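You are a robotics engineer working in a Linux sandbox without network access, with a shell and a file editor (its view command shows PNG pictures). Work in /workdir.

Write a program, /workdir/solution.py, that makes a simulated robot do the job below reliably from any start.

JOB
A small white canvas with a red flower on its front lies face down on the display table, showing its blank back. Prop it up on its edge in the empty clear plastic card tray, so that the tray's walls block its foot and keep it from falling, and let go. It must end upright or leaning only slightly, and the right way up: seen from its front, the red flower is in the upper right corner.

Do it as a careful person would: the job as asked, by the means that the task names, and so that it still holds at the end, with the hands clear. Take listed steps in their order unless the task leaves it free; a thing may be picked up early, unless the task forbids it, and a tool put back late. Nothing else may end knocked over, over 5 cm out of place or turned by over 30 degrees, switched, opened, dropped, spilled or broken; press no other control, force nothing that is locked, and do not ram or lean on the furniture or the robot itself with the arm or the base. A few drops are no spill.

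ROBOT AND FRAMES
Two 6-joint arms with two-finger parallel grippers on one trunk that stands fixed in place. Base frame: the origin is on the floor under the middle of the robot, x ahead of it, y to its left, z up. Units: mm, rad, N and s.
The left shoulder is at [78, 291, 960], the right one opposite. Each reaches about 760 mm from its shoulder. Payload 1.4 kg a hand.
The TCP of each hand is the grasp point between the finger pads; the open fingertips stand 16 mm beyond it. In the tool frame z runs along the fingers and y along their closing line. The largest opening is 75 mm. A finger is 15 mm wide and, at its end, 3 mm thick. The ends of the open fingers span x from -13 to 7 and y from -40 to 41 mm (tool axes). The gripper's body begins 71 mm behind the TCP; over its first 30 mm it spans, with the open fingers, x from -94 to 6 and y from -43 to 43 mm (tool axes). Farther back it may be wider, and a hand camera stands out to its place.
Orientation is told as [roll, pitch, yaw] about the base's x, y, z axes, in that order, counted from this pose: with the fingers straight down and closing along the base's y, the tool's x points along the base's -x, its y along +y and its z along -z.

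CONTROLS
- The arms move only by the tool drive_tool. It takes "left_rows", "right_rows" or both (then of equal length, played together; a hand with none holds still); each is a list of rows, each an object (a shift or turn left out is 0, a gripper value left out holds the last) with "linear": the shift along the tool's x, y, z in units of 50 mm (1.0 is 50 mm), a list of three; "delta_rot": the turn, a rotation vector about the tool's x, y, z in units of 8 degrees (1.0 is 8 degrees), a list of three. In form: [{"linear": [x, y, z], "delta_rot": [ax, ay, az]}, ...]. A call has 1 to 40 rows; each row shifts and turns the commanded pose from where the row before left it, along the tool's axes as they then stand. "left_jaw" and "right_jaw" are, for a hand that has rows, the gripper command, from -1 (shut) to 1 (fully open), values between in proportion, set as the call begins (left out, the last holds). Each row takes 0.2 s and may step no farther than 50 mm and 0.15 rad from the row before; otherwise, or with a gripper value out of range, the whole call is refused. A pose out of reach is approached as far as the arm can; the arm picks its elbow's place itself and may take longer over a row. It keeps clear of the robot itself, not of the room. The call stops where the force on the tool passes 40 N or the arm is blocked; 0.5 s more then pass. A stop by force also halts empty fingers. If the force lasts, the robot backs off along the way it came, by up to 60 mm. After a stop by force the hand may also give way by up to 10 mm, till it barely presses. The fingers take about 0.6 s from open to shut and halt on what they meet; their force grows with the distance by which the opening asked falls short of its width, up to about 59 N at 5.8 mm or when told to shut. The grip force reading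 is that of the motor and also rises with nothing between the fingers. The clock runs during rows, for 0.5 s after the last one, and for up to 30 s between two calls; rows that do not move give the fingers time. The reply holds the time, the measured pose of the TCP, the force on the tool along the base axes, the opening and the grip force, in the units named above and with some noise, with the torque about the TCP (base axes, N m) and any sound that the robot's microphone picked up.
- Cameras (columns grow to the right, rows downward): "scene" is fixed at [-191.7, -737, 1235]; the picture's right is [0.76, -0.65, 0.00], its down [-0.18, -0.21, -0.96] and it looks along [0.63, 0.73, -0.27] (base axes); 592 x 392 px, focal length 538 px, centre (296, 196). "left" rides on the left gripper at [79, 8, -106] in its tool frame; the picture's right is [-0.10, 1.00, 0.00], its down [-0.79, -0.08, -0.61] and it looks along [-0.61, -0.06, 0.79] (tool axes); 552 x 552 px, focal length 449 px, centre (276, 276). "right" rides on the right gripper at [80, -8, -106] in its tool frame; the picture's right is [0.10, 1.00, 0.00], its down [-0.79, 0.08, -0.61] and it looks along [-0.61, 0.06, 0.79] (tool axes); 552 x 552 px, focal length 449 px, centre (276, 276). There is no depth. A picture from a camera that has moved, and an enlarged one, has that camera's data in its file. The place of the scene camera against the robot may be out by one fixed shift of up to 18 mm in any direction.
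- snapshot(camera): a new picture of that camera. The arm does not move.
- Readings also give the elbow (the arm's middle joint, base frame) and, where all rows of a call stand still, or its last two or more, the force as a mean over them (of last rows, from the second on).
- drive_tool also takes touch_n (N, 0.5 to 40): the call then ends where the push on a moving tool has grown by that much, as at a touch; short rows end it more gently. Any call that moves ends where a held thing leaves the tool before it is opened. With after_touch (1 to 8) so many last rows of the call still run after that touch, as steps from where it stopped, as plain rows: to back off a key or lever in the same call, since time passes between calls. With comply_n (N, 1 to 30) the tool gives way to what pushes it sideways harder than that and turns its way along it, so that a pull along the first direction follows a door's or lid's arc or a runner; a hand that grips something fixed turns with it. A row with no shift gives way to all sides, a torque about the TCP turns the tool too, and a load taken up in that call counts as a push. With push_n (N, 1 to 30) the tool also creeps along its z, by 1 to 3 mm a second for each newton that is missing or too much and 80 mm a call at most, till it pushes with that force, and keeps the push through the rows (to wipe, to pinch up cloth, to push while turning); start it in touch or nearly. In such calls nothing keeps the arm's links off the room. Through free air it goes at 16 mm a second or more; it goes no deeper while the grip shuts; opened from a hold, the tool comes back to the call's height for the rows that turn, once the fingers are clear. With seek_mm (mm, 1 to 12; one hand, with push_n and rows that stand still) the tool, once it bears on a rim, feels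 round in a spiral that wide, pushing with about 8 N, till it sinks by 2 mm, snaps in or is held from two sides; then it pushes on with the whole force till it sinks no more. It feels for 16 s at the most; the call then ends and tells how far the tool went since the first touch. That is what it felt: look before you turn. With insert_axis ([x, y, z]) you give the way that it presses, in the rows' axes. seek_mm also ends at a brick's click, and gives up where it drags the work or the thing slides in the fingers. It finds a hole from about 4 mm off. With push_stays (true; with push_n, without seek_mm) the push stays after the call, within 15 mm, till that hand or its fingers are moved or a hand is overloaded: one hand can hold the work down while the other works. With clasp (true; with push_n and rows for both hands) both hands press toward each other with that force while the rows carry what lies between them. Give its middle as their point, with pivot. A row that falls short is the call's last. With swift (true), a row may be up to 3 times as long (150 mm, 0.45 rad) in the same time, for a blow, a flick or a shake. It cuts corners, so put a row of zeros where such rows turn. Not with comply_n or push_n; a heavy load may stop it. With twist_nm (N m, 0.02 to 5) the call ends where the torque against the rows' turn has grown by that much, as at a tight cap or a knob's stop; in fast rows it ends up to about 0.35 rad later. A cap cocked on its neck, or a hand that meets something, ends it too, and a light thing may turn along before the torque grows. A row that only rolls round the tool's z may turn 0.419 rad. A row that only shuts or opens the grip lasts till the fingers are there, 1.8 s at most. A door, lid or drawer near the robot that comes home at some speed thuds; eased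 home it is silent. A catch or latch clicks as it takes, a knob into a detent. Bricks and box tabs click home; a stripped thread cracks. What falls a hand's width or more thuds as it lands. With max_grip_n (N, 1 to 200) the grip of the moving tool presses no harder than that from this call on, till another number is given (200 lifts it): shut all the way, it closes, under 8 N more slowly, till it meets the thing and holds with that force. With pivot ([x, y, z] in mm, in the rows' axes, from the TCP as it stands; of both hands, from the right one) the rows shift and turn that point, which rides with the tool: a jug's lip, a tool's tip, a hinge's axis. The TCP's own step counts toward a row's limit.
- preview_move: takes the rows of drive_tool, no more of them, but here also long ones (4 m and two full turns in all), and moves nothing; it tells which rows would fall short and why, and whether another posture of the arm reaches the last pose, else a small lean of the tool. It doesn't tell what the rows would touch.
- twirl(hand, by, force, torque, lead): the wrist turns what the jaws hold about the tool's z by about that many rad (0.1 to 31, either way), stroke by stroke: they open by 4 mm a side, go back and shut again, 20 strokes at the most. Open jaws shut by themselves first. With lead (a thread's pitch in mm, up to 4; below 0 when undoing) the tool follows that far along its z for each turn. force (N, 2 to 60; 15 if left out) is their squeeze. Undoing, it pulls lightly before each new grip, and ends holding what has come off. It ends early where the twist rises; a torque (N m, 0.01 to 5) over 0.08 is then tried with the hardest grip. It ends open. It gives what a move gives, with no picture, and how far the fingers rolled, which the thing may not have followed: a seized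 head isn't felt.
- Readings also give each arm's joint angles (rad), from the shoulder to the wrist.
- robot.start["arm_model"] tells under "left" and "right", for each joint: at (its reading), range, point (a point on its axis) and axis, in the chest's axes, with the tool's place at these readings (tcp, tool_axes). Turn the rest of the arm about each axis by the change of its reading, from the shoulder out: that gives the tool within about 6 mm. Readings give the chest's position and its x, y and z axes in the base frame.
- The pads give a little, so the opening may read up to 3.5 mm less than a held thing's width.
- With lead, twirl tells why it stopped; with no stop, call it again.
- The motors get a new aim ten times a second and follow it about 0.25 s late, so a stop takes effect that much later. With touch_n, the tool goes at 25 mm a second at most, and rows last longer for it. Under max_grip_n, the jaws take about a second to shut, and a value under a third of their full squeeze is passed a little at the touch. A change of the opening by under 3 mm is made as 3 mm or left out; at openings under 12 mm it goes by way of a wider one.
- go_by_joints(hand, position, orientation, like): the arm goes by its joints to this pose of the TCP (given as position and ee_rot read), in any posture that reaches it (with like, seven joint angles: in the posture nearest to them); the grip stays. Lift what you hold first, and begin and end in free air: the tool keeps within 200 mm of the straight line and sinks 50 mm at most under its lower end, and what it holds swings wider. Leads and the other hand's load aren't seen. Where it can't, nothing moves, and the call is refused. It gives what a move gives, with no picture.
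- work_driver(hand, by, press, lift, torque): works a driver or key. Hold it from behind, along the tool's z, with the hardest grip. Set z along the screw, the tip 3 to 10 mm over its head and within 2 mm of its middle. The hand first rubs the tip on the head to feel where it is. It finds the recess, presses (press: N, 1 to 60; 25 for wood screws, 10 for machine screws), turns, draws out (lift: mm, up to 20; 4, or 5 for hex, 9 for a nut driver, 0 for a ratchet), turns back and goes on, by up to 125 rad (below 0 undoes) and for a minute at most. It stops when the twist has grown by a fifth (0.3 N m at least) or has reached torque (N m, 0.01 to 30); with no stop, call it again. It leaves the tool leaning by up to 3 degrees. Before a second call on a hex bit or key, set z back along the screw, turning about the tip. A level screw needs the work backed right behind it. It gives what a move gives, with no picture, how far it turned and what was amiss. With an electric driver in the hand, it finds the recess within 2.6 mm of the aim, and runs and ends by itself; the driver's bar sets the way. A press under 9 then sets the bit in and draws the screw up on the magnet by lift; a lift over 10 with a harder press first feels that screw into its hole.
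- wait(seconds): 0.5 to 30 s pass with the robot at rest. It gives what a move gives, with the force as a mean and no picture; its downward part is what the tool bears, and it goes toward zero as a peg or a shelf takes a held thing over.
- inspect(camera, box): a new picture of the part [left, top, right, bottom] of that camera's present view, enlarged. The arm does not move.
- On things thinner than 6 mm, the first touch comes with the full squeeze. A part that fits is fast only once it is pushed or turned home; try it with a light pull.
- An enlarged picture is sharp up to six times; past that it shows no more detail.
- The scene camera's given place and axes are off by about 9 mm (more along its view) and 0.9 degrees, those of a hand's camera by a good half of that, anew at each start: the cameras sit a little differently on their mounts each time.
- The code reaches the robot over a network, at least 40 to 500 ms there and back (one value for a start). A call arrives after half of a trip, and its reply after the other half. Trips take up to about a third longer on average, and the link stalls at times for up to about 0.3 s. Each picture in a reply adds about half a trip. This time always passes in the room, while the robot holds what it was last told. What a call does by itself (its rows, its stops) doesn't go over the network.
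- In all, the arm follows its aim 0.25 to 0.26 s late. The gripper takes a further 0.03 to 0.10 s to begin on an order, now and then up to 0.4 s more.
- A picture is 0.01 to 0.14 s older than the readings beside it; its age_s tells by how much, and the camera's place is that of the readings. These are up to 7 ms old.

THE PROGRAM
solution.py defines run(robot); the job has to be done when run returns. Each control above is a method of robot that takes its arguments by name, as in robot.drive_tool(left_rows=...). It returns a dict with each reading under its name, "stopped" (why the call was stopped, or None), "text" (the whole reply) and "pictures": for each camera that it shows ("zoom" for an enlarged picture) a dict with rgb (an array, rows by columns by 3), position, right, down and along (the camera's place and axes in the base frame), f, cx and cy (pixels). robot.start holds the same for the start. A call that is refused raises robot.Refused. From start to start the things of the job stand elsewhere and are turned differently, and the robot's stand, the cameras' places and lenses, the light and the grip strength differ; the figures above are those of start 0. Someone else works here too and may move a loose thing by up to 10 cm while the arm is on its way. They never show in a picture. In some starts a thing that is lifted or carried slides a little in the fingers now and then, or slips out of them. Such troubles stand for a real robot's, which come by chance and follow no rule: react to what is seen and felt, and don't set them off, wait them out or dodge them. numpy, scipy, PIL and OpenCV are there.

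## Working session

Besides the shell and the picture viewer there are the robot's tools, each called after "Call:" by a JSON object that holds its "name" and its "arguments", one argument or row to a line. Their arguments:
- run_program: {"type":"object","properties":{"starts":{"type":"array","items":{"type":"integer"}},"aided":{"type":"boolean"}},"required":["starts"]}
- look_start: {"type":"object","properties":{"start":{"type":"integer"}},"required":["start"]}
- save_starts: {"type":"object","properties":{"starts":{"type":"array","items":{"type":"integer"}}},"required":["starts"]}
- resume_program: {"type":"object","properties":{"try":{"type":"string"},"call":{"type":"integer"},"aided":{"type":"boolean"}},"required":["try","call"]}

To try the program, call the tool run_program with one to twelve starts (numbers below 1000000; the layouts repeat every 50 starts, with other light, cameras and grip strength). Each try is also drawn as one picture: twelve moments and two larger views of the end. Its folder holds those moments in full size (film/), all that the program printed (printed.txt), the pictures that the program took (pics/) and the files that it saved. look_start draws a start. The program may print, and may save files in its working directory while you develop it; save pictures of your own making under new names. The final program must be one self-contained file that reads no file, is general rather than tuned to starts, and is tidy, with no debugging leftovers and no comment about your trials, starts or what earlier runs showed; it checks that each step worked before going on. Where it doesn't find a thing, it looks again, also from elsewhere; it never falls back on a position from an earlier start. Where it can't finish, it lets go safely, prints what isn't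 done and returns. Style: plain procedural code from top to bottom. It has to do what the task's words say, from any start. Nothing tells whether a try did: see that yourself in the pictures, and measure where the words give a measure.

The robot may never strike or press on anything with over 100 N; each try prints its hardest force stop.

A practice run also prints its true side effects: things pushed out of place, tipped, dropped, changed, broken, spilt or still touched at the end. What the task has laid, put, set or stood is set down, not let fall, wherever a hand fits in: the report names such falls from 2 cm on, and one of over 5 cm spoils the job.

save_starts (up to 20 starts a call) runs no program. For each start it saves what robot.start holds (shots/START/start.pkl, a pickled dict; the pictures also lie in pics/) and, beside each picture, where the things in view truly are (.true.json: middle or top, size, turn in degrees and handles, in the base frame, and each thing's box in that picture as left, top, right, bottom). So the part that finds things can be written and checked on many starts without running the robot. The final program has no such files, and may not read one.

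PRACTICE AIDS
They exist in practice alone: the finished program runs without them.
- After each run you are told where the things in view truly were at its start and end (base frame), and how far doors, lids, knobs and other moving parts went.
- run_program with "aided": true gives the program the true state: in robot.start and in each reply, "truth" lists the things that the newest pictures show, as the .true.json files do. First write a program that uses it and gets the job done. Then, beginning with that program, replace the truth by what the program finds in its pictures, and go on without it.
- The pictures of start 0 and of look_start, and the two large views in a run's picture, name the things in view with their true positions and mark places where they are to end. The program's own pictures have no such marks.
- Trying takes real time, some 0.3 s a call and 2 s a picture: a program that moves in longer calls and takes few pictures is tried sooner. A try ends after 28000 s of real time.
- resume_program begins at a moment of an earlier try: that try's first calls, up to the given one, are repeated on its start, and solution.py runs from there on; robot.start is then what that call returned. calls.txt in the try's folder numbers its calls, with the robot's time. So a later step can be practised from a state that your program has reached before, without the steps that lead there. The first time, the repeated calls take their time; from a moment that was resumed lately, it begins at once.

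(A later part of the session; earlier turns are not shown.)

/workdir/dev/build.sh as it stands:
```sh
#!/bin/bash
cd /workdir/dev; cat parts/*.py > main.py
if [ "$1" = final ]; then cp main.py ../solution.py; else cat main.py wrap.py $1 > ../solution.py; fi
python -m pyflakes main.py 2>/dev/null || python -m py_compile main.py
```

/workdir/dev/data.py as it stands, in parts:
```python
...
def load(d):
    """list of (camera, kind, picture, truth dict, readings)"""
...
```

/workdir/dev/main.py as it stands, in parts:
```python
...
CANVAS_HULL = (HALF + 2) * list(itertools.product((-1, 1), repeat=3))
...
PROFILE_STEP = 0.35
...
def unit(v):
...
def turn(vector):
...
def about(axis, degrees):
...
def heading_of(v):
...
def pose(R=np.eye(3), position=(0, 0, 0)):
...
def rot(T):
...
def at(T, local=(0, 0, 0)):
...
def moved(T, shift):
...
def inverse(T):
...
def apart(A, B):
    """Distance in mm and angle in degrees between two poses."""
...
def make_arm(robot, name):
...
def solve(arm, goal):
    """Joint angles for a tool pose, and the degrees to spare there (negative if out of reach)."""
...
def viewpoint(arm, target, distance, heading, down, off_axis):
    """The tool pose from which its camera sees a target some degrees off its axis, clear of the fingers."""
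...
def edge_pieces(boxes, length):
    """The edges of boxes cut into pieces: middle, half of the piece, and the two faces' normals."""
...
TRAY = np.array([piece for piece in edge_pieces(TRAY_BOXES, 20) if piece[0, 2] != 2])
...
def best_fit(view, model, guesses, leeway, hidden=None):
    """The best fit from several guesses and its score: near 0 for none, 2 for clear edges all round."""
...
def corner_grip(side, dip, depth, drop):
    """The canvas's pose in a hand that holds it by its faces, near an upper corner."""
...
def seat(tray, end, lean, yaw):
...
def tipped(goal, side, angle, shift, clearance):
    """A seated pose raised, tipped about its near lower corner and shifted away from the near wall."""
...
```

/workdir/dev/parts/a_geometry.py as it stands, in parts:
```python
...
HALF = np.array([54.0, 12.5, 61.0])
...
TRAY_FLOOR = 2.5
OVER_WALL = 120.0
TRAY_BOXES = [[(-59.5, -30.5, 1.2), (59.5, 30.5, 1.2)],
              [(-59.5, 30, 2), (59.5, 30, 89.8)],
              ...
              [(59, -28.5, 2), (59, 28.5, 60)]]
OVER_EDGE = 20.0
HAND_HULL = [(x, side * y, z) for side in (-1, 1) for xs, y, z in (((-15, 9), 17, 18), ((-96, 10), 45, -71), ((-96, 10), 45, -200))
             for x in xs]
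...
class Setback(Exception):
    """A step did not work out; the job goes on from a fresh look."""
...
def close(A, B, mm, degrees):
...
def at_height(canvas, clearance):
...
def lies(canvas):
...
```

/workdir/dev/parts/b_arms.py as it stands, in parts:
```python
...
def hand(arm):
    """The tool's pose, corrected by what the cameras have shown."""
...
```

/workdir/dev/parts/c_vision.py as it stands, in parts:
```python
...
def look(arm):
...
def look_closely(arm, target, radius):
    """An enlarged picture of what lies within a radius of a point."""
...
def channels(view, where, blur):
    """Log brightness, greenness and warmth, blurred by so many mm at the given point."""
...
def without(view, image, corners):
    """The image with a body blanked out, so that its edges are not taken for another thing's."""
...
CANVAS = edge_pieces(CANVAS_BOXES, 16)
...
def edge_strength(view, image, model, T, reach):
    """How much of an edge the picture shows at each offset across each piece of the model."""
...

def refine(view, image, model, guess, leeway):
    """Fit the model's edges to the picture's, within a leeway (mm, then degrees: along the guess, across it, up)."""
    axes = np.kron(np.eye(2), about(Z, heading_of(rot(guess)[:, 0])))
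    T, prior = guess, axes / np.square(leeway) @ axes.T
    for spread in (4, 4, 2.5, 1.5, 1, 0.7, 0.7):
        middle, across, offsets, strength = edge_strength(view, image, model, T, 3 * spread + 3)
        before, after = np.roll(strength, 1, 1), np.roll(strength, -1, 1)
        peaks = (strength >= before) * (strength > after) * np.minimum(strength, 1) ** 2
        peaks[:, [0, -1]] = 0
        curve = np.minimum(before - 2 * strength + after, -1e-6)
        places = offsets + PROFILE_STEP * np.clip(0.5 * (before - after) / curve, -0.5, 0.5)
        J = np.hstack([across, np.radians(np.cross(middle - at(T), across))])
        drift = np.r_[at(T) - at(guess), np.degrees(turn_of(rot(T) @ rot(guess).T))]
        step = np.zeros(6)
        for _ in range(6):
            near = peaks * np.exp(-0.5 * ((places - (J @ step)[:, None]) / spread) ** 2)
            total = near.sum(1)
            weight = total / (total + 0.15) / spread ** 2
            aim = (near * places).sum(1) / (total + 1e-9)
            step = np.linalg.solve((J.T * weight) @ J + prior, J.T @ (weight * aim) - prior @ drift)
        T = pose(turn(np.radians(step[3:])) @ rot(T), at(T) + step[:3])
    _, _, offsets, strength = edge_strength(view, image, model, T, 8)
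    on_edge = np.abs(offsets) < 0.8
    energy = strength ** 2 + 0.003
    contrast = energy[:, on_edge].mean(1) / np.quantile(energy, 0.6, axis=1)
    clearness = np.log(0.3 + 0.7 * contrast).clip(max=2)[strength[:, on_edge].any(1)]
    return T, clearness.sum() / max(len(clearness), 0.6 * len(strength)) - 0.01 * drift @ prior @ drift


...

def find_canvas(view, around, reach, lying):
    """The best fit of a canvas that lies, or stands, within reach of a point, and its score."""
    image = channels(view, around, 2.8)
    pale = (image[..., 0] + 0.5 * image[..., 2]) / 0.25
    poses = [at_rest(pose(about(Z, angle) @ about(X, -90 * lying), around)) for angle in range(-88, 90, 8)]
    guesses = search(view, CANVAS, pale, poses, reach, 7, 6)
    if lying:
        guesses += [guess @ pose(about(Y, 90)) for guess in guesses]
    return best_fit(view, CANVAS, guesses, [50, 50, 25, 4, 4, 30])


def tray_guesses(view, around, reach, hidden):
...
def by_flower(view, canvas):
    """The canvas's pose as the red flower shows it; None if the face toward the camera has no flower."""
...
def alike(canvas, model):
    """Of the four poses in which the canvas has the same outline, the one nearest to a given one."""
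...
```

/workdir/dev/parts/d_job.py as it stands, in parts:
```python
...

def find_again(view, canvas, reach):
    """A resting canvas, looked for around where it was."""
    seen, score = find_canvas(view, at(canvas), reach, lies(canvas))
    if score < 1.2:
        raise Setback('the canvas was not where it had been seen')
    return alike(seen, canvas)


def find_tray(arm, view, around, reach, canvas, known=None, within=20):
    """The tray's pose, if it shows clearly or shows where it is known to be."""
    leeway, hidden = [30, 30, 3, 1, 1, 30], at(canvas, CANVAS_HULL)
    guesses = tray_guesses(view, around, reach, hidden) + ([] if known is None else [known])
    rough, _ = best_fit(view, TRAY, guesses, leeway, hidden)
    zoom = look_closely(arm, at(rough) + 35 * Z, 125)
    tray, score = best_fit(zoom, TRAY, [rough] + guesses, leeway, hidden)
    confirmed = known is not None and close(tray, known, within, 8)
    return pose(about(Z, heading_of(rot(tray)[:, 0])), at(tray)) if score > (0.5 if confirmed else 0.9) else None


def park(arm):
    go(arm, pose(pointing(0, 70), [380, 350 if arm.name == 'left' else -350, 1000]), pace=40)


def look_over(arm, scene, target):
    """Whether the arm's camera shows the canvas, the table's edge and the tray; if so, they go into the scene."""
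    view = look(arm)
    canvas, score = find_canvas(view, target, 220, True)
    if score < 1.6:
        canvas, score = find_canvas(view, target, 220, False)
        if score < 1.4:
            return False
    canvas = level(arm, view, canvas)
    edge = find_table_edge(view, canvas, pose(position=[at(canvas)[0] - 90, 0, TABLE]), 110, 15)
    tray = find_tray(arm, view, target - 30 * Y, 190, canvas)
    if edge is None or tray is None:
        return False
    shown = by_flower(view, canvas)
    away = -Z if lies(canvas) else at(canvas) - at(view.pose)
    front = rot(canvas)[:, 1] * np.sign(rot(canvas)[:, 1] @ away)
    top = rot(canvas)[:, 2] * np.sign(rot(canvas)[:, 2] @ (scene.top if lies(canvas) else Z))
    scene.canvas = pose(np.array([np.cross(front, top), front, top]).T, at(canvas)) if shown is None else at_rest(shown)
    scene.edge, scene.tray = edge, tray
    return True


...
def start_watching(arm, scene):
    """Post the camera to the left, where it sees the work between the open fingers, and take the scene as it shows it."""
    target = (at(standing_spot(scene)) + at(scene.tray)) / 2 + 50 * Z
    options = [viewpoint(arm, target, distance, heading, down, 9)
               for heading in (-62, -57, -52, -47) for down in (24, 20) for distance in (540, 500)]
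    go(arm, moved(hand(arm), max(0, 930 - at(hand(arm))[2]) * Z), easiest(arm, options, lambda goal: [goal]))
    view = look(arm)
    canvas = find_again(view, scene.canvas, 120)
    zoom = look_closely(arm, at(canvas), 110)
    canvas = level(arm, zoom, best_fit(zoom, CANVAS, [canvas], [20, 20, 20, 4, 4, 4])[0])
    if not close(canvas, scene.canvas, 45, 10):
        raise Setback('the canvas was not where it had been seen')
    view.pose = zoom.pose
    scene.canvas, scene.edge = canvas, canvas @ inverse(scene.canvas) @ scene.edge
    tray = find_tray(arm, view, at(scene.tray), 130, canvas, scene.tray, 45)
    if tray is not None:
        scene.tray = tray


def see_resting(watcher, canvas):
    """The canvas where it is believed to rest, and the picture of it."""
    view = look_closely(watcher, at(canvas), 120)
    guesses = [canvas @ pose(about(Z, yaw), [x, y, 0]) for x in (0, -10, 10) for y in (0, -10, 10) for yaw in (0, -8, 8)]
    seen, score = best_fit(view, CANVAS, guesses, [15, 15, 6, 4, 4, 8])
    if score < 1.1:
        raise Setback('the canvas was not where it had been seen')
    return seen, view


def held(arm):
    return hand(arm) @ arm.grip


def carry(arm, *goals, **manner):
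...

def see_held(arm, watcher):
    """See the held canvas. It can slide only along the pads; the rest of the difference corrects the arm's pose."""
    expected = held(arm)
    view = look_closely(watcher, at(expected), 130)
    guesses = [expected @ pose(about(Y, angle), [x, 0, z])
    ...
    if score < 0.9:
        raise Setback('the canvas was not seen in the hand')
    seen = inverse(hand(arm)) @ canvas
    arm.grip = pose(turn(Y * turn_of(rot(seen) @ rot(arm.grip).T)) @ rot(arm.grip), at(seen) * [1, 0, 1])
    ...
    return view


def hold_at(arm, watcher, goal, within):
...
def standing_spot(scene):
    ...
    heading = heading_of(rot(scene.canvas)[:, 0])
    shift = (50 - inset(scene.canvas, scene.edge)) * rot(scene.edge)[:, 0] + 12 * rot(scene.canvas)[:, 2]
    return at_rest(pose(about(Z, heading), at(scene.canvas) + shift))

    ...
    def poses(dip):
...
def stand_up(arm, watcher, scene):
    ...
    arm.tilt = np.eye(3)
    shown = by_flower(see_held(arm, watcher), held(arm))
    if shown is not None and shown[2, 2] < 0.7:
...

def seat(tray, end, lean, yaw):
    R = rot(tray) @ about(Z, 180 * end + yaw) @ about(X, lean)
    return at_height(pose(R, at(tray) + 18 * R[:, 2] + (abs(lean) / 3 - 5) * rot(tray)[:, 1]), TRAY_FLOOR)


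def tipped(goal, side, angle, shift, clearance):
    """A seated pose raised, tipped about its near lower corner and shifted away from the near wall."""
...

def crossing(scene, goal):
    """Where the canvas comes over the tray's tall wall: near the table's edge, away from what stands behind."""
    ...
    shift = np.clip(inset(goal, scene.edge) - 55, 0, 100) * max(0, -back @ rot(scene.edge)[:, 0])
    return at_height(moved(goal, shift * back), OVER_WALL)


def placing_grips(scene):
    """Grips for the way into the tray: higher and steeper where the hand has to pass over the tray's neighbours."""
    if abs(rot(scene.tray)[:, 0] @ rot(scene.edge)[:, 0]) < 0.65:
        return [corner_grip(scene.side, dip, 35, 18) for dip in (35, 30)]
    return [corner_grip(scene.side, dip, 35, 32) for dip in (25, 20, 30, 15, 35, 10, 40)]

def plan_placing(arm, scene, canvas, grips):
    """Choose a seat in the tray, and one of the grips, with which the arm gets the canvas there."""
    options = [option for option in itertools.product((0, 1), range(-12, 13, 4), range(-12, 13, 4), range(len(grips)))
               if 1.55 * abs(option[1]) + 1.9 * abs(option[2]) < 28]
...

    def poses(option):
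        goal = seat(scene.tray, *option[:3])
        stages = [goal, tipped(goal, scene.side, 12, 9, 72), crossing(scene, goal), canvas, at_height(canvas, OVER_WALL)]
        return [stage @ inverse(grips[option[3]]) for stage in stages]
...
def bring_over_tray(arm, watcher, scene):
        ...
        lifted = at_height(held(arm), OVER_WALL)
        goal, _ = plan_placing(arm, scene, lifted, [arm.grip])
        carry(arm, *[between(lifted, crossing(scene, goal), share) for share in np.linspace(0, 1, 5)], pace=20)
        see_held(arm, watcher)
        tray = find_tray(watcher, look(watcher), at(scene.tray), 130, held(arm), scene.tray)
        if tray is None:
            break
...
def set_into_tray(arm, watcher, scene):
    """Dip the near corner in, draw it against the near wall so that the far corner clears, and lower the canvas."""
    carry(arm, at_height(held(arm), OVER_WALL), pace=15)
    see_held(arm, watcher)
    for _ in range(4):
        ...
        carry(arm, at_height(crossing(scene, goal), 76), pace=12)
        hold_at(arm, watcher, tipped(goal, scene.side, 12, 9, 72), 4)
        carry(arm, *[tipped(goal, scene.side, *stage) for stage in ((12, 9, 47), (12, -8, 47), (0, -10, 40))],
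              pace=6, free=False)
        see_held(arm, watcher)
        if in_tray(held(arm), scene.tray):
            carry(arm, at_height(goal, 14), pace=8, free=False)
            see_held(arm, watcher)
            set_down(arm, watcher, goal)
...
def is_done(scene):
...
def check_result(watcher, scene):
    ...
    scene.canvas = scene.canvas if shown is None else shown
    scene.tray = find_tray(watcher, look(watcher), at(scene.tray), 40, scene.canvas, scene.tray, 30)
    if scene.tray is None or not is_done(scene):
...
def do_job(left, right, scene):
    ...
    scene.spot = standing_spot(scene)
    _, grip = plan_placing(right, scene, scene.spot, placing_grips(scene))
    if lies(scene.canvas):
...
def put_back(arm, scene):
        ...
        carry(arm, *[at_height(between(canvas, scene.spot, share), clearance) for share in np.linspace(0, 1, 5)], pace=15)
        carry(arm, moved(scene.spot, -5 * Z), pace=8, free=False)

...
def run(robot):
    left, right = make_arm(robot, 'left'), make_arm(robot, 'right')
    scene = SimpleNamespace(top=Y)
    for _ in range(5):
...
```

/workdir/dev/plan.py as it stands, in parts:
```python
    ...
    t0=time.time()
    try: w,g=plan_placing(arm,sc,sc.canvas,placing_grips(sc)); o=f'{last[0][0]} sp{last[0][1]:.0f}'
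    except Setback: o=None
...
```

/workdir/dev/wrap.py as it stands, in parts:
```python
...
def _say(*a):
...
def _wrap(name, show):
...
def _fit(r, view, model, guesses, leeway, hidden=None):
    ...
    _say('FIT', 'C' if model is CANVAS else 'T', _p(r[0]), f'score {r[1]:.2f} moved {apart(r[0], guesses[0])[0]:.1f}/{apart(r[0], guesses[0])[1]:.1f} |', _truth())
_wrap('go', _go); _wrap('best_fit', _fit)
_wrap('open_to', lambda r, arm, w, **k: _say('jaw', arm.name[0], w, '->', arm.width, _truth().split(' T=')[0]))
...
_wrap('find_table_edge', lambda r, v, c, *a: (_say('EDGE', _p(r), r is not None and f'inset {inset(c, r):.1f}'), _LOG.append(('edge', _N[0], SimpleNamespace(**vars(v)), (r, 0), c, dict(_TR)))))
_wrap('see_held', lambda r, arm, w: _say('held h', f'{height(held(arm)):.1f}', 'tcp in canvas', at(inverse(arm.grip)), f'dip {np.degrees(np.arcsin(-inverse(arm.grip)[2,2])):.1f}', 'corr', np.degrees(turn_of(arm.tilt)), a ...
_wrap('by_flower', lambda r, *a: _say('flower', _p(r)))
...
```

```bash
cd /workdir/dev; python - <<'E'
p='parts/c_vision.py'; s=open(p).read()
s=s.replace('''def refine(view, image, model, guess, leeway):
    """Fit the model's edges to the picture's, within a leeway (mm, then degrees: along the guess, across it, up)."""
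    axes = np.kron(np.eye(2), about(Z, heading_of(rot(guess)[:, 0])))
    T, prior = guess, axes / np.square(leeway) @ axes.T
    for spread in (4, 4, 2.5, 1.5, 1, 0.7, 0.7):
''','''def stepped(T, step):
    return pose(turn(np.radians(step[3:])) @ rot(T), at(T) + step[:3])


def leeway_axes(guess, leeway):
    """A leeway, told in mm and then degrees (along the guess, across it, up), as six steps in the base's axes."""
    return np.kron(np.eye(2), about(Z, heading_of(rot(guess)[:, 0]))) * leeway


def refine(view, image, model, guess, leeway, start=None):
    """Fit the model's edges to the picture's within a leeway of a guess; from a start, if one is known more closely."""
    axes = leeway_axes(guess, leeway)
    T, prior = guess if start is None else start, inverse(axes @ axes.T)
    for spread in (4, 4, 2.5, 1.5, 1, 0.7, 0.7)[0 if start is None else 2:]:
''')
s=s.replace("        T = pose(turn(np.radians(step[3:])) @ rot(T), at(T) + step[:3])\n","        T = stepped(T, step)\n")
s=s.replace('''def find_canvas(''','''def fit_canvas(view, guess, leeway, hidden=None):
    """The best fit of the canvas near one guess, picked from many poses within the leeway, and its score."""
    image = channels(view, at(guess), 0.3)
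    if hidden is not None:
        image = without(view, image, hidden)
    middle, across, offsets, strength = edge_strength(view, image, CANVAS, guess, 3 * max(leeway))
    reward = gaussian_filter1d(np.minimum(strength, 1), 1 / PROFILE_STEP, axis=1)
    reward -= gaussian_filter1d(reward, 6 / PROFILE_STEP, axis=1)
    draws = np.random.default_rng(0).normal(size=(60000, 6)) * np.linspace(0.2, 1.2, 60000)[:, None]
    steps = draws @ leeway_axes(guess, leeway).T
    shifts = steps @ np.hstack([across, np.radians(np.cross(middle - at(guess), across))]).T
    index = np.clip((shifts - offsets[0]) / PROFILE_STEP + 0.5, 0, len(offsets) - 1).astype(int)
    totals = reward[np.arange(len(reward)), index].sum(1)
    fits = []
    for _ in range(20):
        best = totals.argmax()
        fits.append(refine(view, image, CANVAS, guess, leeway, stepped(guess, steps[best])))
        totals[np.abs(shifts - shifts[best]).max(1) < 4] = -np.inf
    return max(fits, key=lambda fit: fit[1])


def find_canvas(''')
open(p,'w').write(s)
E
./build.sh; cat > h2.py <<'E'
# held fits: recovery from perturbed guesses
import sys,pickle,glob,time
from main import *
np.set_printoptions(precision=0,suppress=True,linewidth=220)
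rng=np.random.default_rng(int(sys.argv[1])); LEE=[12,6,12,2.5,7,2.5]
tot=bad=0; t0=time.time(); lo=[]
for r in sys.argv[2:]:
  for d in sorted(glob.glob(f'/workdir/runs/{r}_start*'),key=lambda s:int(s.split('start')[1])):
    L=pickle.load(open(d+'/log.pkl','rb'))
    H=[e for e in L if e[0]=='fit' and e[2]=='C' and len(e)>8 and e[8] is not None]
    if not H: continue
    m=np.median([at(e[4][0])-e[6]['C']['centre'] for e in H if e[4][1]>1.5],0); o=d.split('/')[-1]
    for e in H:
        if e[4][1]<1.01: continue
        ref=pose(rot(e[4][0] if e[4][1]>1.5 else e[5][0]),m+e[6]['C']['centre']); 
        g=stepped(ref,leeway_axes(ref,LEE)@rng.normal(size=6)*0.8)
        T,s=fit_canvas(e[3],g,LEE,e[8]); dist,ang=apart(T,e[4][0] if e[4][1]>1.5 else ref); tot+=1
        if dist>4 or ang>2.5 or s<1.5: bad+=1; o+=f' {e[1]}: was {e[4][1]:.2f} now {s:.2f} d{dist:.0f} a{ang:.0f} (guess {apart(g,ref)[0]:.0f}/{apart(g,ref)[1]:.0f});'
    print(o)
print(bad,tot,(time.time()-t0)/tot)
E
python h2.py 0 026; python h2.py 1 026
```

```text
026_start4 51: was 1.46 now 1.51 d7 a9 (guess 6/5); 53: was 1.17 now 1.83 d2 a7 (guess 11/3); 63: was 1.54 now 1.29 d6 a1 (guess 14/9);
026_start6
026_start7 56: was 1.69 now 1.74 d5 a1 (guess 8/3);
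026_start16 54: was 1.07 now 1.65 d14 a8 (guess 9/7);
026_start21 57: was 1.88 now 1.60 d6 a4 (guess 10/7); 68: was 1.02 now 1.75 d6 a7 (guess 10/6);
026_start33 60: was 1.96 now 1.93 d3 a5 (guess 22/5);
026_start34 60: was 1.94 now 1.91 d4 a4 (guess 4/7);
026_start35
9 85 0.7991363665636848
026_start4 51: was 1.46 now 1.41 d3 a1 (guess 8/8); 53: was 1.17 now 1.16 d13 a8 (guess 28/2); 57: was 1.74 now 1.73 d4 a1 (guess 21/6); 69: was 1.82 now 1.75 d10 a1 (guess 10/3);
026_start6
026_start7 56: was 1.69 now 1.34 d5 a5 (guess 10/8); 60: was 1.70 now 1.68 d27 a3 (guess 16/7);
026_start16 54: was 1.07 now 1.52 d5 a2 (guess 5/2); 60: was 1.80 now 1.83 d1 a4 (guess 12/5);
026_start21 68: was 1.02 now 1.46 d19 a5 (guess 17/5);
026_start33 60: was 1.96 now 1.82 d5 a3 (guess 7/6);
026_start34
026_start35
10 85 0.8197012873256908
```

```bash
cd /workdir/dev; cat > h3.py <<'E'
# tray model calibration against the held canvas
import sys,pickle,glob,time
import main
from main import *
np.set_printoptions(precision=1,suppress=True,linewidth=220)
D=[]
for r in sys.argv[1:]:
  for d in sorted(glob.glob(f'/workdir/runs/{r}_start*'),key=lambda s:int(s.split('start')[1])):
    L=pickle.load(open(d+'/log.pkl','rb'))
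    T=[e for e in L if e[0]=='fit' and e[2]=='T' and e[6]['C']['centre'][2]>880 and e[3].f>600]
    if not T: continue
    e=T[-1] if r<'026' else T[0]; t=e[6]['T']; tp=np.array((t.get('centre') or t.get('top'))[:2]+[740.])
    H=[h for h in L if h[0]=='fit' and h[2]=='C' and h[1]>e[1] and h[1]<e[1]+20 and h[4][1]>1.3 and np.linalg.norm(at(h[3].pose)-at(e[3].pose))<1 and h[6]['C']['centre'][2]<890]
    if not H: continue
    m=np.median([at(h[4][0])-h[6]['C']['centre'] for h in H],0)
    D.append((d.split('/')[-1],e,tp+m))
def model(l,w,b,ht,hl,hs,ls,ws):
    B=[[(-l,-w-.5,b),(l,w+.5,b)],[(-l,w,2),(l,w,ht)],[(-l,-w,2),(l,-w,hl)],[(-ls,-ws,2),(-ls,ws,hs)],[(ls,-ws,2),(ls,ws,hs)]]
    return np.array([p for p in edge_pieces(B,20) if p[0,2]!=2])
for name,M in (('old',TRAY),('.99',model(58.9,29.6,1.3,89.3,21.5,59.6,58.5,28.2)),('.98',model(58.4,29.2,1.5,88.8,21.5,59.3,58,28))):
  for zl in (3,30):
    R=[];S=[]
    for n,e,tp in D:
        g=pose(rot(e[4][0]),[*at(e[4][0])[:2],740]); ray=unit(tp+40*Z-at(e[3].pose)); g=moved(e[4][0],ray*(740-e[4][0][2,3])/ray[2])
        T,s=best_fit(e[3],M,[g],[30,30,zl,1,1,30],at(pose(position=e[6]['C']['centre']),CANVAS_HULL) if len(e)<9 else e[8])
        R.append((at(T)-tp)@ray); S.append(s)
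    print(name,zl,np.array(R),f'mean {np.mean(R):.1f} sd {np.std(R):.1f} score {np.mean(S):.3f}')
print([d[0][2:] for d in D])
E
python h3.py 021 022 026; python - <<'E'
import sys; sys.path.insert(0,'/workdir/dev')
from main import *; import pickle
st=pickle.load(open('/workdir/shots/1/start.pkl','rb')); left=make_arm(SimpleNamespace(start=st),'left')
for t in ([658,-30,820],[600,-30,820],[650,24,820],[600,-80,820]):
    print(t,[(h,d,dn,round(solve(left,viewpoint(left,np.array(t,float),d,h,dn,9))[1])) for h in (-66,-70,-74) for d in (540,500) for dn in (24,)])
E
```

```text
old 3 [-1.3  4.6 -0.8  1.  10.6  0.   1.2 -0.8  2.6  9.2  3.   6.3  7.   4.  -5.6 -5.2 -0.5] mean 2.1 sd 4.4 score 1.218
old 30 [-1.   4.7 -0.4  1.7  9.7 -0.9  0.  -1.4  2.2 10.3  3.4  7.4  7.2  5.9 -4.6 -6.8 -0.8] mean 2.1 sd 4.7 score 1.232
.99 3 [ -5.7  -0.1  -4.9  -3.3   5.6  -4.2  -3.5  -5.5  -2.3   3.3  -2.1   0.9   1.7  -1.3 -10.6  -9.7  -5.5] mean -2.8 sd 4.1 score 1.215
.99 30 [ -6.2  -0.7  -5.   -3.1   4.   -5.8  -5.3  -6.1  -2.4   4.1  -2.    1.8   1.6  -0.2 -10.2 -12.5  -6.7] mean -3.2 sd 4.6 score 1.233
.98 3 [ -8.4  -4.6  -9.   -7.5   0.9  -7.5  -7.6  -9.5  -6.6  -2.   -7.1  -4.   -3.5  -6.6 -14.2  -9.8 -10.2] mean -6.9 sd 3.4 score 1.202
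.98 30 [-10.4  -5.7  -9.3  -7.8  -1.1  -9.2 -10.1 -10.5  -7.   -2.1  -7.5  -3.8  -3.7  -6.4 -14.6 -17.6 -11.8] mean -8.1 sd 4.2 score 1.235
['1_start1', '1_start2', '1_start3', '1_start25', '2_start4', '2_start6', '2_start8', '2_start9', '2_start10', '6_start4', '6_start6', '6_start7', '6_start16', '6_start21', '6_start33', '6_start34', '6_start35']
[658, -30, 820] [(-66, 540, 24, 12), (-66, 500, 24, 15), (-70, 540, 24, 0), (-70, 500, 24, 8), (-74, 540, 24, -30), (-74, 500, 24, -15)]
[600, -30, 820] [(-66, 540, 24, 17), (-66, 500, 24, 23), (-70, 540, 24, 10), (-70, 500, 24, 18), (-74, 540, 24, 1), (-74, 500, 24, 10)]
[650, 24, 820] [(-66, 540, 24, 4), (-66, 500, 24, 12), (-70, 540, 24, -17), (-70, 500, 24, 1), (-74, 540, 24, -25), (-74, 500, 24, -29)]
[600, -80, 820] [(-66, 540, 24, 24), (-66, 500, 24, 24), (-70, 540, 24, 17), (-70, 500, 24, 21), (-74, 540, 24, 9), (-74, 500, 24, 16)]
```

```bash
cd /workdir/dev; cat > cross.py <<'E'
from main import *; import pickle,time; from lays import LAY
np.set_printoptions(precision=0,suppress=True,linewidth=200)
st=pickle.load(open('/workdir/shots/1/start.pkl','rb'))
arm=make_arm(SimpleNamespace(start=st),'right')
for s in (5,11,28):
  c,t,yaw=LAY[s]; tray=pose(about(Z,yaw),t)
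  for dip,depth,drop in ((20,35,18),(25,35,18),(30,35,18),(35,35,18),(30,20,18),(25,20,12)):
    g=corner_grip(1,dip,depth,drop); o=f'{s} dip{dip} d{depth}:'
    for lean,y in ((0,-12),(8,-8),(12,-4),(12,-8),(16,0),(8,-14)):
        G=seat(tray,1,lean,y)
        st_=[G,tipped(G,1,0,-10,34),tipped(G,1,12,9,72),tipped(G,1,12,0,110)]
        o+=f' | l{lean} y{y} '+' '.join(f'{max(-30,solve(arm,S@inverse(g))[1]):3.0f}' for S in st_)
    T=seat(tray,1,8,-8)@inverse(g)
    print(o,'cam',at(T@arm.camera)-[c[0],c[1],0])
E
python cross.py
```

```text
5 dip20 d35: | l0 y-12  12  12  15  14 | l8 y-8  15  14  13  12 | l12 y-4  15  14  10   9 | l12 y-8  18  18  13  12 | l16 y0  14  12   7   7 | l8 y-14  20  20  18  18 cam [ -22. -281.  811.]
5 dip25 d35: | l0 y-12  10   9  14  12 | l8 y-8  14  13  16  14 | l12 y-4  14  13  14  11 | l12 y-8  17  17  17  17 | l16 y0  14  12  11   6 | l8 y-14  18  18  21  20 cam [ -24. -283.  822.]
5 dip30 d35: | l0 y-12   7   5  11   8 | l8 y-8  12  11  14  11 | l12 y-4  13  12  12   9 | l12 y-8  16  15  17  15 | l16 y0  13  12  10   6 | l8 y-14  17  16  19  18 cam [ -26. -285.  833.]
5 dip35 d35: | l0 y-12   2  -4   7   3 | l8 y-8  11   9  11   8 | l12 y-4  12  10  11   7 | l12 y-8  15  14  15  13 | l16 y0  13  12  10   5 | l8 y-14  15  14  17  15 cam [ -28. -286.  845.]
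5 dip30 d20: | l0 y-12   8   6  11   9 | l8 y-8  13  12  13  11 | l12 y-4  13  12  12   8 | l12 y-8  17  16  17  15 | l16 y0  13  12   9   4 | l8 y-14  18  17  20  18 cam [ -29. -300.  833.]
5 dip25 d20: | l0 y-12  10   9  14  12 | l8 y-8  14  13  15  13 | l12 y-4  14  12  13   9 | l12 y-8  18  17  16  15 | l16 y0  13  12   8   3 | l8 y-14  19  19  21  20 cam [ -28. -298.  828.]
11 dip20 d35: | l0 y-12 -19 -25   6   1 | l8 y-8   3  -6   3 -18 | l12 y-4  -7 -23 -30 -30 | l12 y-8   9   7   8   4 | l16 y0 -24 -30 -30 -30 | l8 y-14  13  12  12  11 cam [  55. -281.  811.]
11 dip25 d35: | l0 y-12 -15 -30 -14 -27 | l8 y-8   1 -14 -10 -30 | l12 y-4  -5 -21 -30 -30 | l12 y-8   9   7   6  -2 | l16 y0 -13 -28 -30 -30 | l8 y-14  11  10  13  11 cam [  53. -283.  822.]
11 dip30 d35: | l0 y-12 -30 -30 -24 -30 | l8 y-8  -7 -22 -21 -30 | l12 y-4  -4 -21 -30 -30 | l12 y-8   8   6   5 -12 | l16 y0  -2 -21 -30 -30 | l8 y-14  10   8  11   8 cam [  51. -285.  833.]
11 dip35 d35: | l0 y-12 -30 -30 -30 -30 | l8 y-8 -16 -25 -27 -30 | l12 y-4  -5 -22 -30 -30 | l12 y-8   7   5   3 -20 | l16 y0   2 -15 -30 -30 | l8 y-14   8   6   9   4 cam [  49. -285.  845.]
11 dip30 d20: | l0 y-12 -30 -30 -30 -30 | l8 y-8  -9 -24 -28 -30 | l12 y-4 -10 -26 -30 -30 | l12 y-8   8   5   3 -20 | l16 y0 -12 -28 -30 -30 | l8 y-14  10   9  11   7 cam [  49. -300.  833.]
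11 dip25 d20: | l0 y-12 -20 -30 -22 -30 | l8 y-8  -3 -20 -23 -30 | l12 y-4 -12 -28 -30 -30 | l12 y-8   8   6   4 -18 | l16 y0 -21 -29 -30 -30 | l8 y-14  12  10  13  10 cam [  50. -298.  828.]
28 dip20 d35: | l0 y-12  10   9  11  11 | l8 y-8  13  12   9   9 | l12 y-4  12  11   7   5 | l12 y-8  17  16  10   9 | l16 y0  11   8 -15 -30 | l8 y-14  19  19  15  14 cam [  27. -281.  811.]
28 dip25 d35: | l0 y-12   8   6  12   9 | l8 y-8  12  11  13  10 | l12 y-4  12  10   9   4 | l12 y-8  16  15  14  14 | l16 y0  11   9   2 -26 | l8 y-14  18  17  18  18 cam [  25. -284.  822.]
28 dip30 d35: | l0 y-12   5   2   8   4 | l8 y-8  11  10  11   7 | l12 y-4  12  10   8   3 | l12 y-8  15  14  15  12 | l16 y0  12  10   5 -16 | l8 y-14  16  16  18  16 cam [  23. -285.  833.]
28 dip35 d35: | l0 y-12  -2 -16   4 -15 | l8 y-8  10   8   9   4 | l12 y-4  11   9   8   2 | l12 y-8  14  13  13  10 | l16 y0  12  10   6  -9 | l8 y-14  15  14  16  14 cam [  22. -286.  845.]
28 dip30 d20: | l0 y-12   5   3   8   3 | l8 y-8  11  10  10   6 | l12 y-4  11   9   7  -1 | l12 y-8  15  14  14  11 | l16 y0  11   9   1 -28 | l8 y-14  17  16  18  16 cam [  22. -300.  833.]
28 dip25 d20: | l0 y-12   8   6  11   8 | l8 y-8  12  11  12   8 | l12 y-4  12  10   7  -5 | l12 y-8  16  15  13  12 | l16 y0  11   8 -17 -29 | l8 y-14  18  17  17  16 cam [  23. -298.  828.]
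```

```bash
cd /workdir/dev; python - <<'E'
p='parts/a_geometry.py'; s=open(p).read()
a=s.index('TRAY_BOXES'); b=s.index('OVER_EDGE')
s=s[:a]+'''TRAY_BOXES = [[(-59.1, -30.2, 1.3), (59.1, 30.2, 1.3)],
              [(-59.1, 29.7, 2), (59.1, 29.7, 89.5)],
              [(-59.1, -29.7, 2), (59.1, -29.7, 21.5)],
              [(-58.6, -28.3, 2), (-58.6, 28.3, 59.7)],
              [(58.6, -28.3, 2), (58.6, 28.3, 59.7)]]
TIP_ANGLE = 12.0
'''+s[b:]
s=s.replace("OVER_WALL = 120.0","OVER_WALL = 115.0")
open(p,'w').write(s)

p='parts/d_job.py'; s=open(p).read()
def sub(a,b,new):
    global s
    i=s.index(a); j=s.index(b,i+1); s=s[:i]+new+s[j:]
sub('def find_again','def park','''def find_again(view, canvas, reach):
    """A resting canvas, looked for around where it was."""
    fits = find_canvas(view, at(canvas), reach, lies(canvas)), fit_canvas(view, canvas, [18, 18, 10, 3, 3, 5])
    seen, score = max(fits, key=lambda fit: fit[1])
    if score < 1.3:
        raise Setback('the canvas was not where it had been seen')
    return alike(seen, canvas)


def find_tray(arm, view, around, reach, canvas, known, within):
    """The tray's pose, if it shows clearly, or at least shows near where it is known to be."""
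    leeway, hidden = [30, 30, 3, 1, 1, 30], at(canvas, CANVAS_HULL)
    guesses = tray_guesses(view, around, reach, hidden) + ([] if known is None else [known])
    rough, _ = best_fit(view, TRAY, guesses, leeway, hidden)
    tray, score = best_fit(look_closely(arm, at(rough) + 35 * Z, 125), TRAY, [rough] + guesses, leeway, hidden)
    if score < 0.9:
        if known is None:
            return None
        guesses = [guess for guess in [tray] + guesses if close(guess, known, within, 12)]
        tray, score = best_fit(look_closely(arm, at(known) + 35 * Z, 125), TRAY, guesses, leeway, hidden)
        if score < 0.5 or not close(tray, known, within, 12):
            return None
    return pose(about(Z, heading_of(rot(tray)[:, 0])), at(tray))


''')
s=s.replace('''def park(arm):
''','''def park(arm):
    arm.tilt, arm.offset = np.eye(3), np.zeros(3)
''')
s=s.replace("tray = find_tray(arm, view, target - 30 * Y, 190, canvas)","tray = find_tray(arm, view, target - 30 * Y, 190, canvas, scene.tray, 45)")
s=s.replace("SimpleNamespace(top=Y)","SimpleNamespace(top=Y, tray=None)")
s=s.replace('''    options = [viewpoint(arm, target, distance, heading, down, 9)
               for heading in (-62, -57, -52, -47) for down in (24, 20) for distance in (540, 500)]''','''    headings = sorted((-68, -62, -56, -50), key=lambda heading: abs(about(Z, heading)[:, 0] @ rot(scene.tray)[:, 0]))
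    options = [viewpoint(arm, target, distance, heading, down, 9)
               for heading in headings for down in (24, 20) for distance in (530, 490)]''')
sub('def see_resting','def held','''def see_resting(watcher, canvas):
    """The canvas where it is believed to rest, and the picture of it."""
    view = look_closely(watcher, at(canvas), 120)
    seen, score = fit_canvas(view, canvas, [8, 8, 4, 4, 3, 5])
    if score < 1.3:
        raise Setback('the canvas was not where it had been seen')
    return seen, view


''')
sub('def see_held','    seen = inverse','''def see_held(arm, watcher, surely=True):
    """See the held canvas. It can slide only along the pads; the rest of the difference corrects the arm's pose."""
    view = look_closely(watcher, at(held(arm)), 130)
    hidden = at(hand(arm), HAND_HULL)
    canvas, score = fit_canvas(view, held(arm), [5, 4, 9, 2, 5, 2.5], hidden)
    if score < 1.6 or not surely:
        wider = fit_canvas(view, held(arm), [12, 10, 14, 4, 9, 5], hidden)
        canvas, score = wider if wider[1] > score else (canvas, score)
    if score < 1.3:
        raise Setback('the canvas was not seen in the hand')
''')
s=s.replace("by_flower(see_held(arm, watcher), held(arm))","by_flower(see_held(arm, watcher, surely=False), held(arm))")
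sub('def seat','def tipped','''def seat(tray, end, lean, yaw):
    R = rot(tray) @ about(Z, 180 * end + yaw) @ about(X, lean)
    return at_height(pose(R, at(tray) + HALF[2] * R[:, 2] + (abs(yaw) / 2 - 5) * rot(tray)[:, 1]), TRAY_FLOOR)


''')
s=s.replace("    return at_height(moved(goal, shift * back), OVER_WALL)\n",'''    return tipped(goal, scene.side, TIP_ANGLE, -shift, OVER_WALL)
''')
s=s.replace("for dip in (35, 30)]","for dip in (30, 25)]")
s=s.replace('''        stages = [goal, tipped(goal, scene.side, 12, 9, 72), crossing(scene, goal), canvas, at_height(canvas, OVER_WALL)]''','''        stages = [goal, tipped(goal, scene.side, TIP_ANGLE, 9, 72), crossing(scene, goal), *starts]''')
s=s.replace("def plan_placing(arm, scene, canvas, grips):","def plan_placing(arm, scene, grips, starts=()):")
s=s.replace("goal, _ = plan_placing(arm, scene, lifted, [arm.grip])","goal, _ = plan_placing(arm, scene, [arm.grip])")
s=s.replace("    _, grip = plan_placing(right, scene, scene.spot, placing_grips(scene))","    _, grip = plan_placing(right, scene, placing_grips(scene), [scene.spot, raised(scene, scene.spot)])")
s=s.replace("def crossing(","def raised(scene, canvas):\n    return tipped(canvas, scene.side, TIP_ANGLE, 0, OVER_WALL)\n\n\ndef crossing(")
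s=s.replace("    carry(arm, at_height(held(arm), OVER_WALL), pace=15)\n","    carry(arm, at_height(held(arm), 25), raised(scene, held(arm)), pace=15)\n")
s=s.replace("hold_at(arm, watcher, tipped(goal, scene.side, 12, 9, 72), 4)","hold_at(arm, watcher, tipped(goal, scene.side, TIP_ANGLE, 9, 72), 4)")
s=s.replace('''        carry(arm, *[tipped(goal, scene.side, *stage) for stage in ((12, 9, 47), (12, -8, 47), (0, -10, 40))],
              pace=6, free=False)''','''        stages = (TIP_ANGLE, 9, 47), (TIP_ANGLE, -8, 47), (0, -10, 44), (0, -8, 34)
        carry(arm, *[tipped(goal, scene.side, *stage) for stage in stages], pace=6, free=False)''')
s=s.replace("            carry(arm, at_height(goal, 14), pace=8, free=False)\n","            goal = tipped(goal, scene.side, 0, -2, TRAY_FLOOR)\n            carry(arm, at_height(goal, 14), pace=8, free=False)\n")
s=s.replace("held(arm), scene.tray)\n        if tray is None","held(arm), scene.tray, 20)\n        if tray is None")
sub('    scene.tray = find_tray(watcher, look(watcher), at(scene.tray), 40','        raise Setback','''    tray = find_tray(watcher, look(watcher), at(scene.tray), 130, scene.canvas, scene.tray, 20)
    scene.tray = scene.tray if tray is None else tray
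    if not is_done(scene):
''')
s=s.replace("+ 12 * rot(scene.canvas)[:, 2]","+ 6 * rot(scene.canvas)[:, 2]")
s=s.replace("    carry(arm, moved(scene.spot, -5 * Z), pace=8, free=False)","    carry(arm, moved(scene.spot, -8 * Z), pace=8, free=False)")
open(p,'w').write(s)
p='wrap.py'; s=open(p).read()
s=s.replace("_wrap('go', _go);","_wrap('fit_canvas', lambda r, view, guess, leeway, hidden=None: _fit(r, view, CANVAS, [guess], leeway, hidden))\n_wrap('go', _go);").replace("lambda r, arm, w: _say('held h'","lambda r, arm, w, **k: _say('held h'")
open(p,'w').write(s)
p='plan.py'; s=open(p).read()
s=s.replace("plan_placing(arm,sc,sc.canvas,placing_grips(sc))","plan_placing(arm,sc,placing_grips(sc),[sc.canvas,raised(sc,sc.canvas)])")
s=s[:s.index("    target=")]+"    print(s,o,end='; ')\n"
open(p,'w').write(s)
E
./build.sh; python plan.py
```

```text
0 (1, 0, 0, 0) sp15; 1 (1, 0, 0, 0) sp15; 2 (0, 0, 0, 0) sp4; 3 (0, 0, 0, 0) sp20; 4 (0, 0, 0, 0) sp8; 5 (1, 0, -8, 1) sp5; 6 (0, 0, 0, 0) sp4; 7 (0, 0, 0, 0) sp18; 8 (0, 0, 0, 0) sp21; 9 (1, 0, 0, 0) sp14; 10 (0, 0, 0, 0) sp25; 11 None; 12 (1, 0, 0, 0) sp14; 13 (0, 0, 0, 0) sp21; 14 (1, 0, 0, 0) sp14; 15 (0, 0, 0, 0) sp21; 16 (0, 0, 0, 0) sp4; 17 (1, 0, 0, 0) sp26; 18 (1, 0, 0, 0) sp15; 19 (0, 0, 0, 0) sp21; 20 (1, 0, 0, 0) sp21; 21 (0, 0, 0, 0) sp20; 22 (1, 0, 0, 0) sp21; 23 (0, 0, 0, 0) sp21; 24 (1, 0, 0, 0) sp21; 25 (1, 0, 0, 3) sp6; 26 (0, 0, 0, 0) sp21; 27 (1, 0, 0, 0) sp21; 28 (1, 0, -12, 0) sp5; 29 (0, 0, 0, 0) sp14; 30 (1, 0, 0, 0) sp15; 31 (1, 0, 0, 0) sp14; 32 (0, 0, 0, 0) sp26; 33 (1, 0, 0, 0) sp12; 34 (1, 0, 0, 0) sp6; 35 (1, 0, 0, 0) sp13; 36 (1, 0, 0, 0) sp21; 37 (1, 0, 0, 0) sp18; 
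```

```bash
cd /workdir/dev; python - <<'E'
p='parts/d_job.py'; s=open(p).read()
i=s.index("    options = [option for option in itertools.product((0, 1), range(-12"); j=s.index("    def poses(option):",i)
s=s[:i]+'''    options = sorted(itertools.product((0, 1), (0, -4, 4, -8, 8), (0, -4, 4, -8, 8), range(len(grips))),
                     key=lambda option: abs(option[1]) + abs(option[2]) + 0.5 * option[3])

'''+s[j:]
s=s.replace("return [corner_grip(scene.side, dip, 35, 18) for dip in (30, 25)]","return [corner_grip(scene.side, 30, 35, 18)]")
open(p,'w').write(s)
E
./build.sh; python plan.py | tr ';' '\n' | grep -E '^ (5|11|28) '
```

```text
 5 (1, 4, -8, 0) sp7
 11 None
 28 (1, 8, -8, 0) sp9
```

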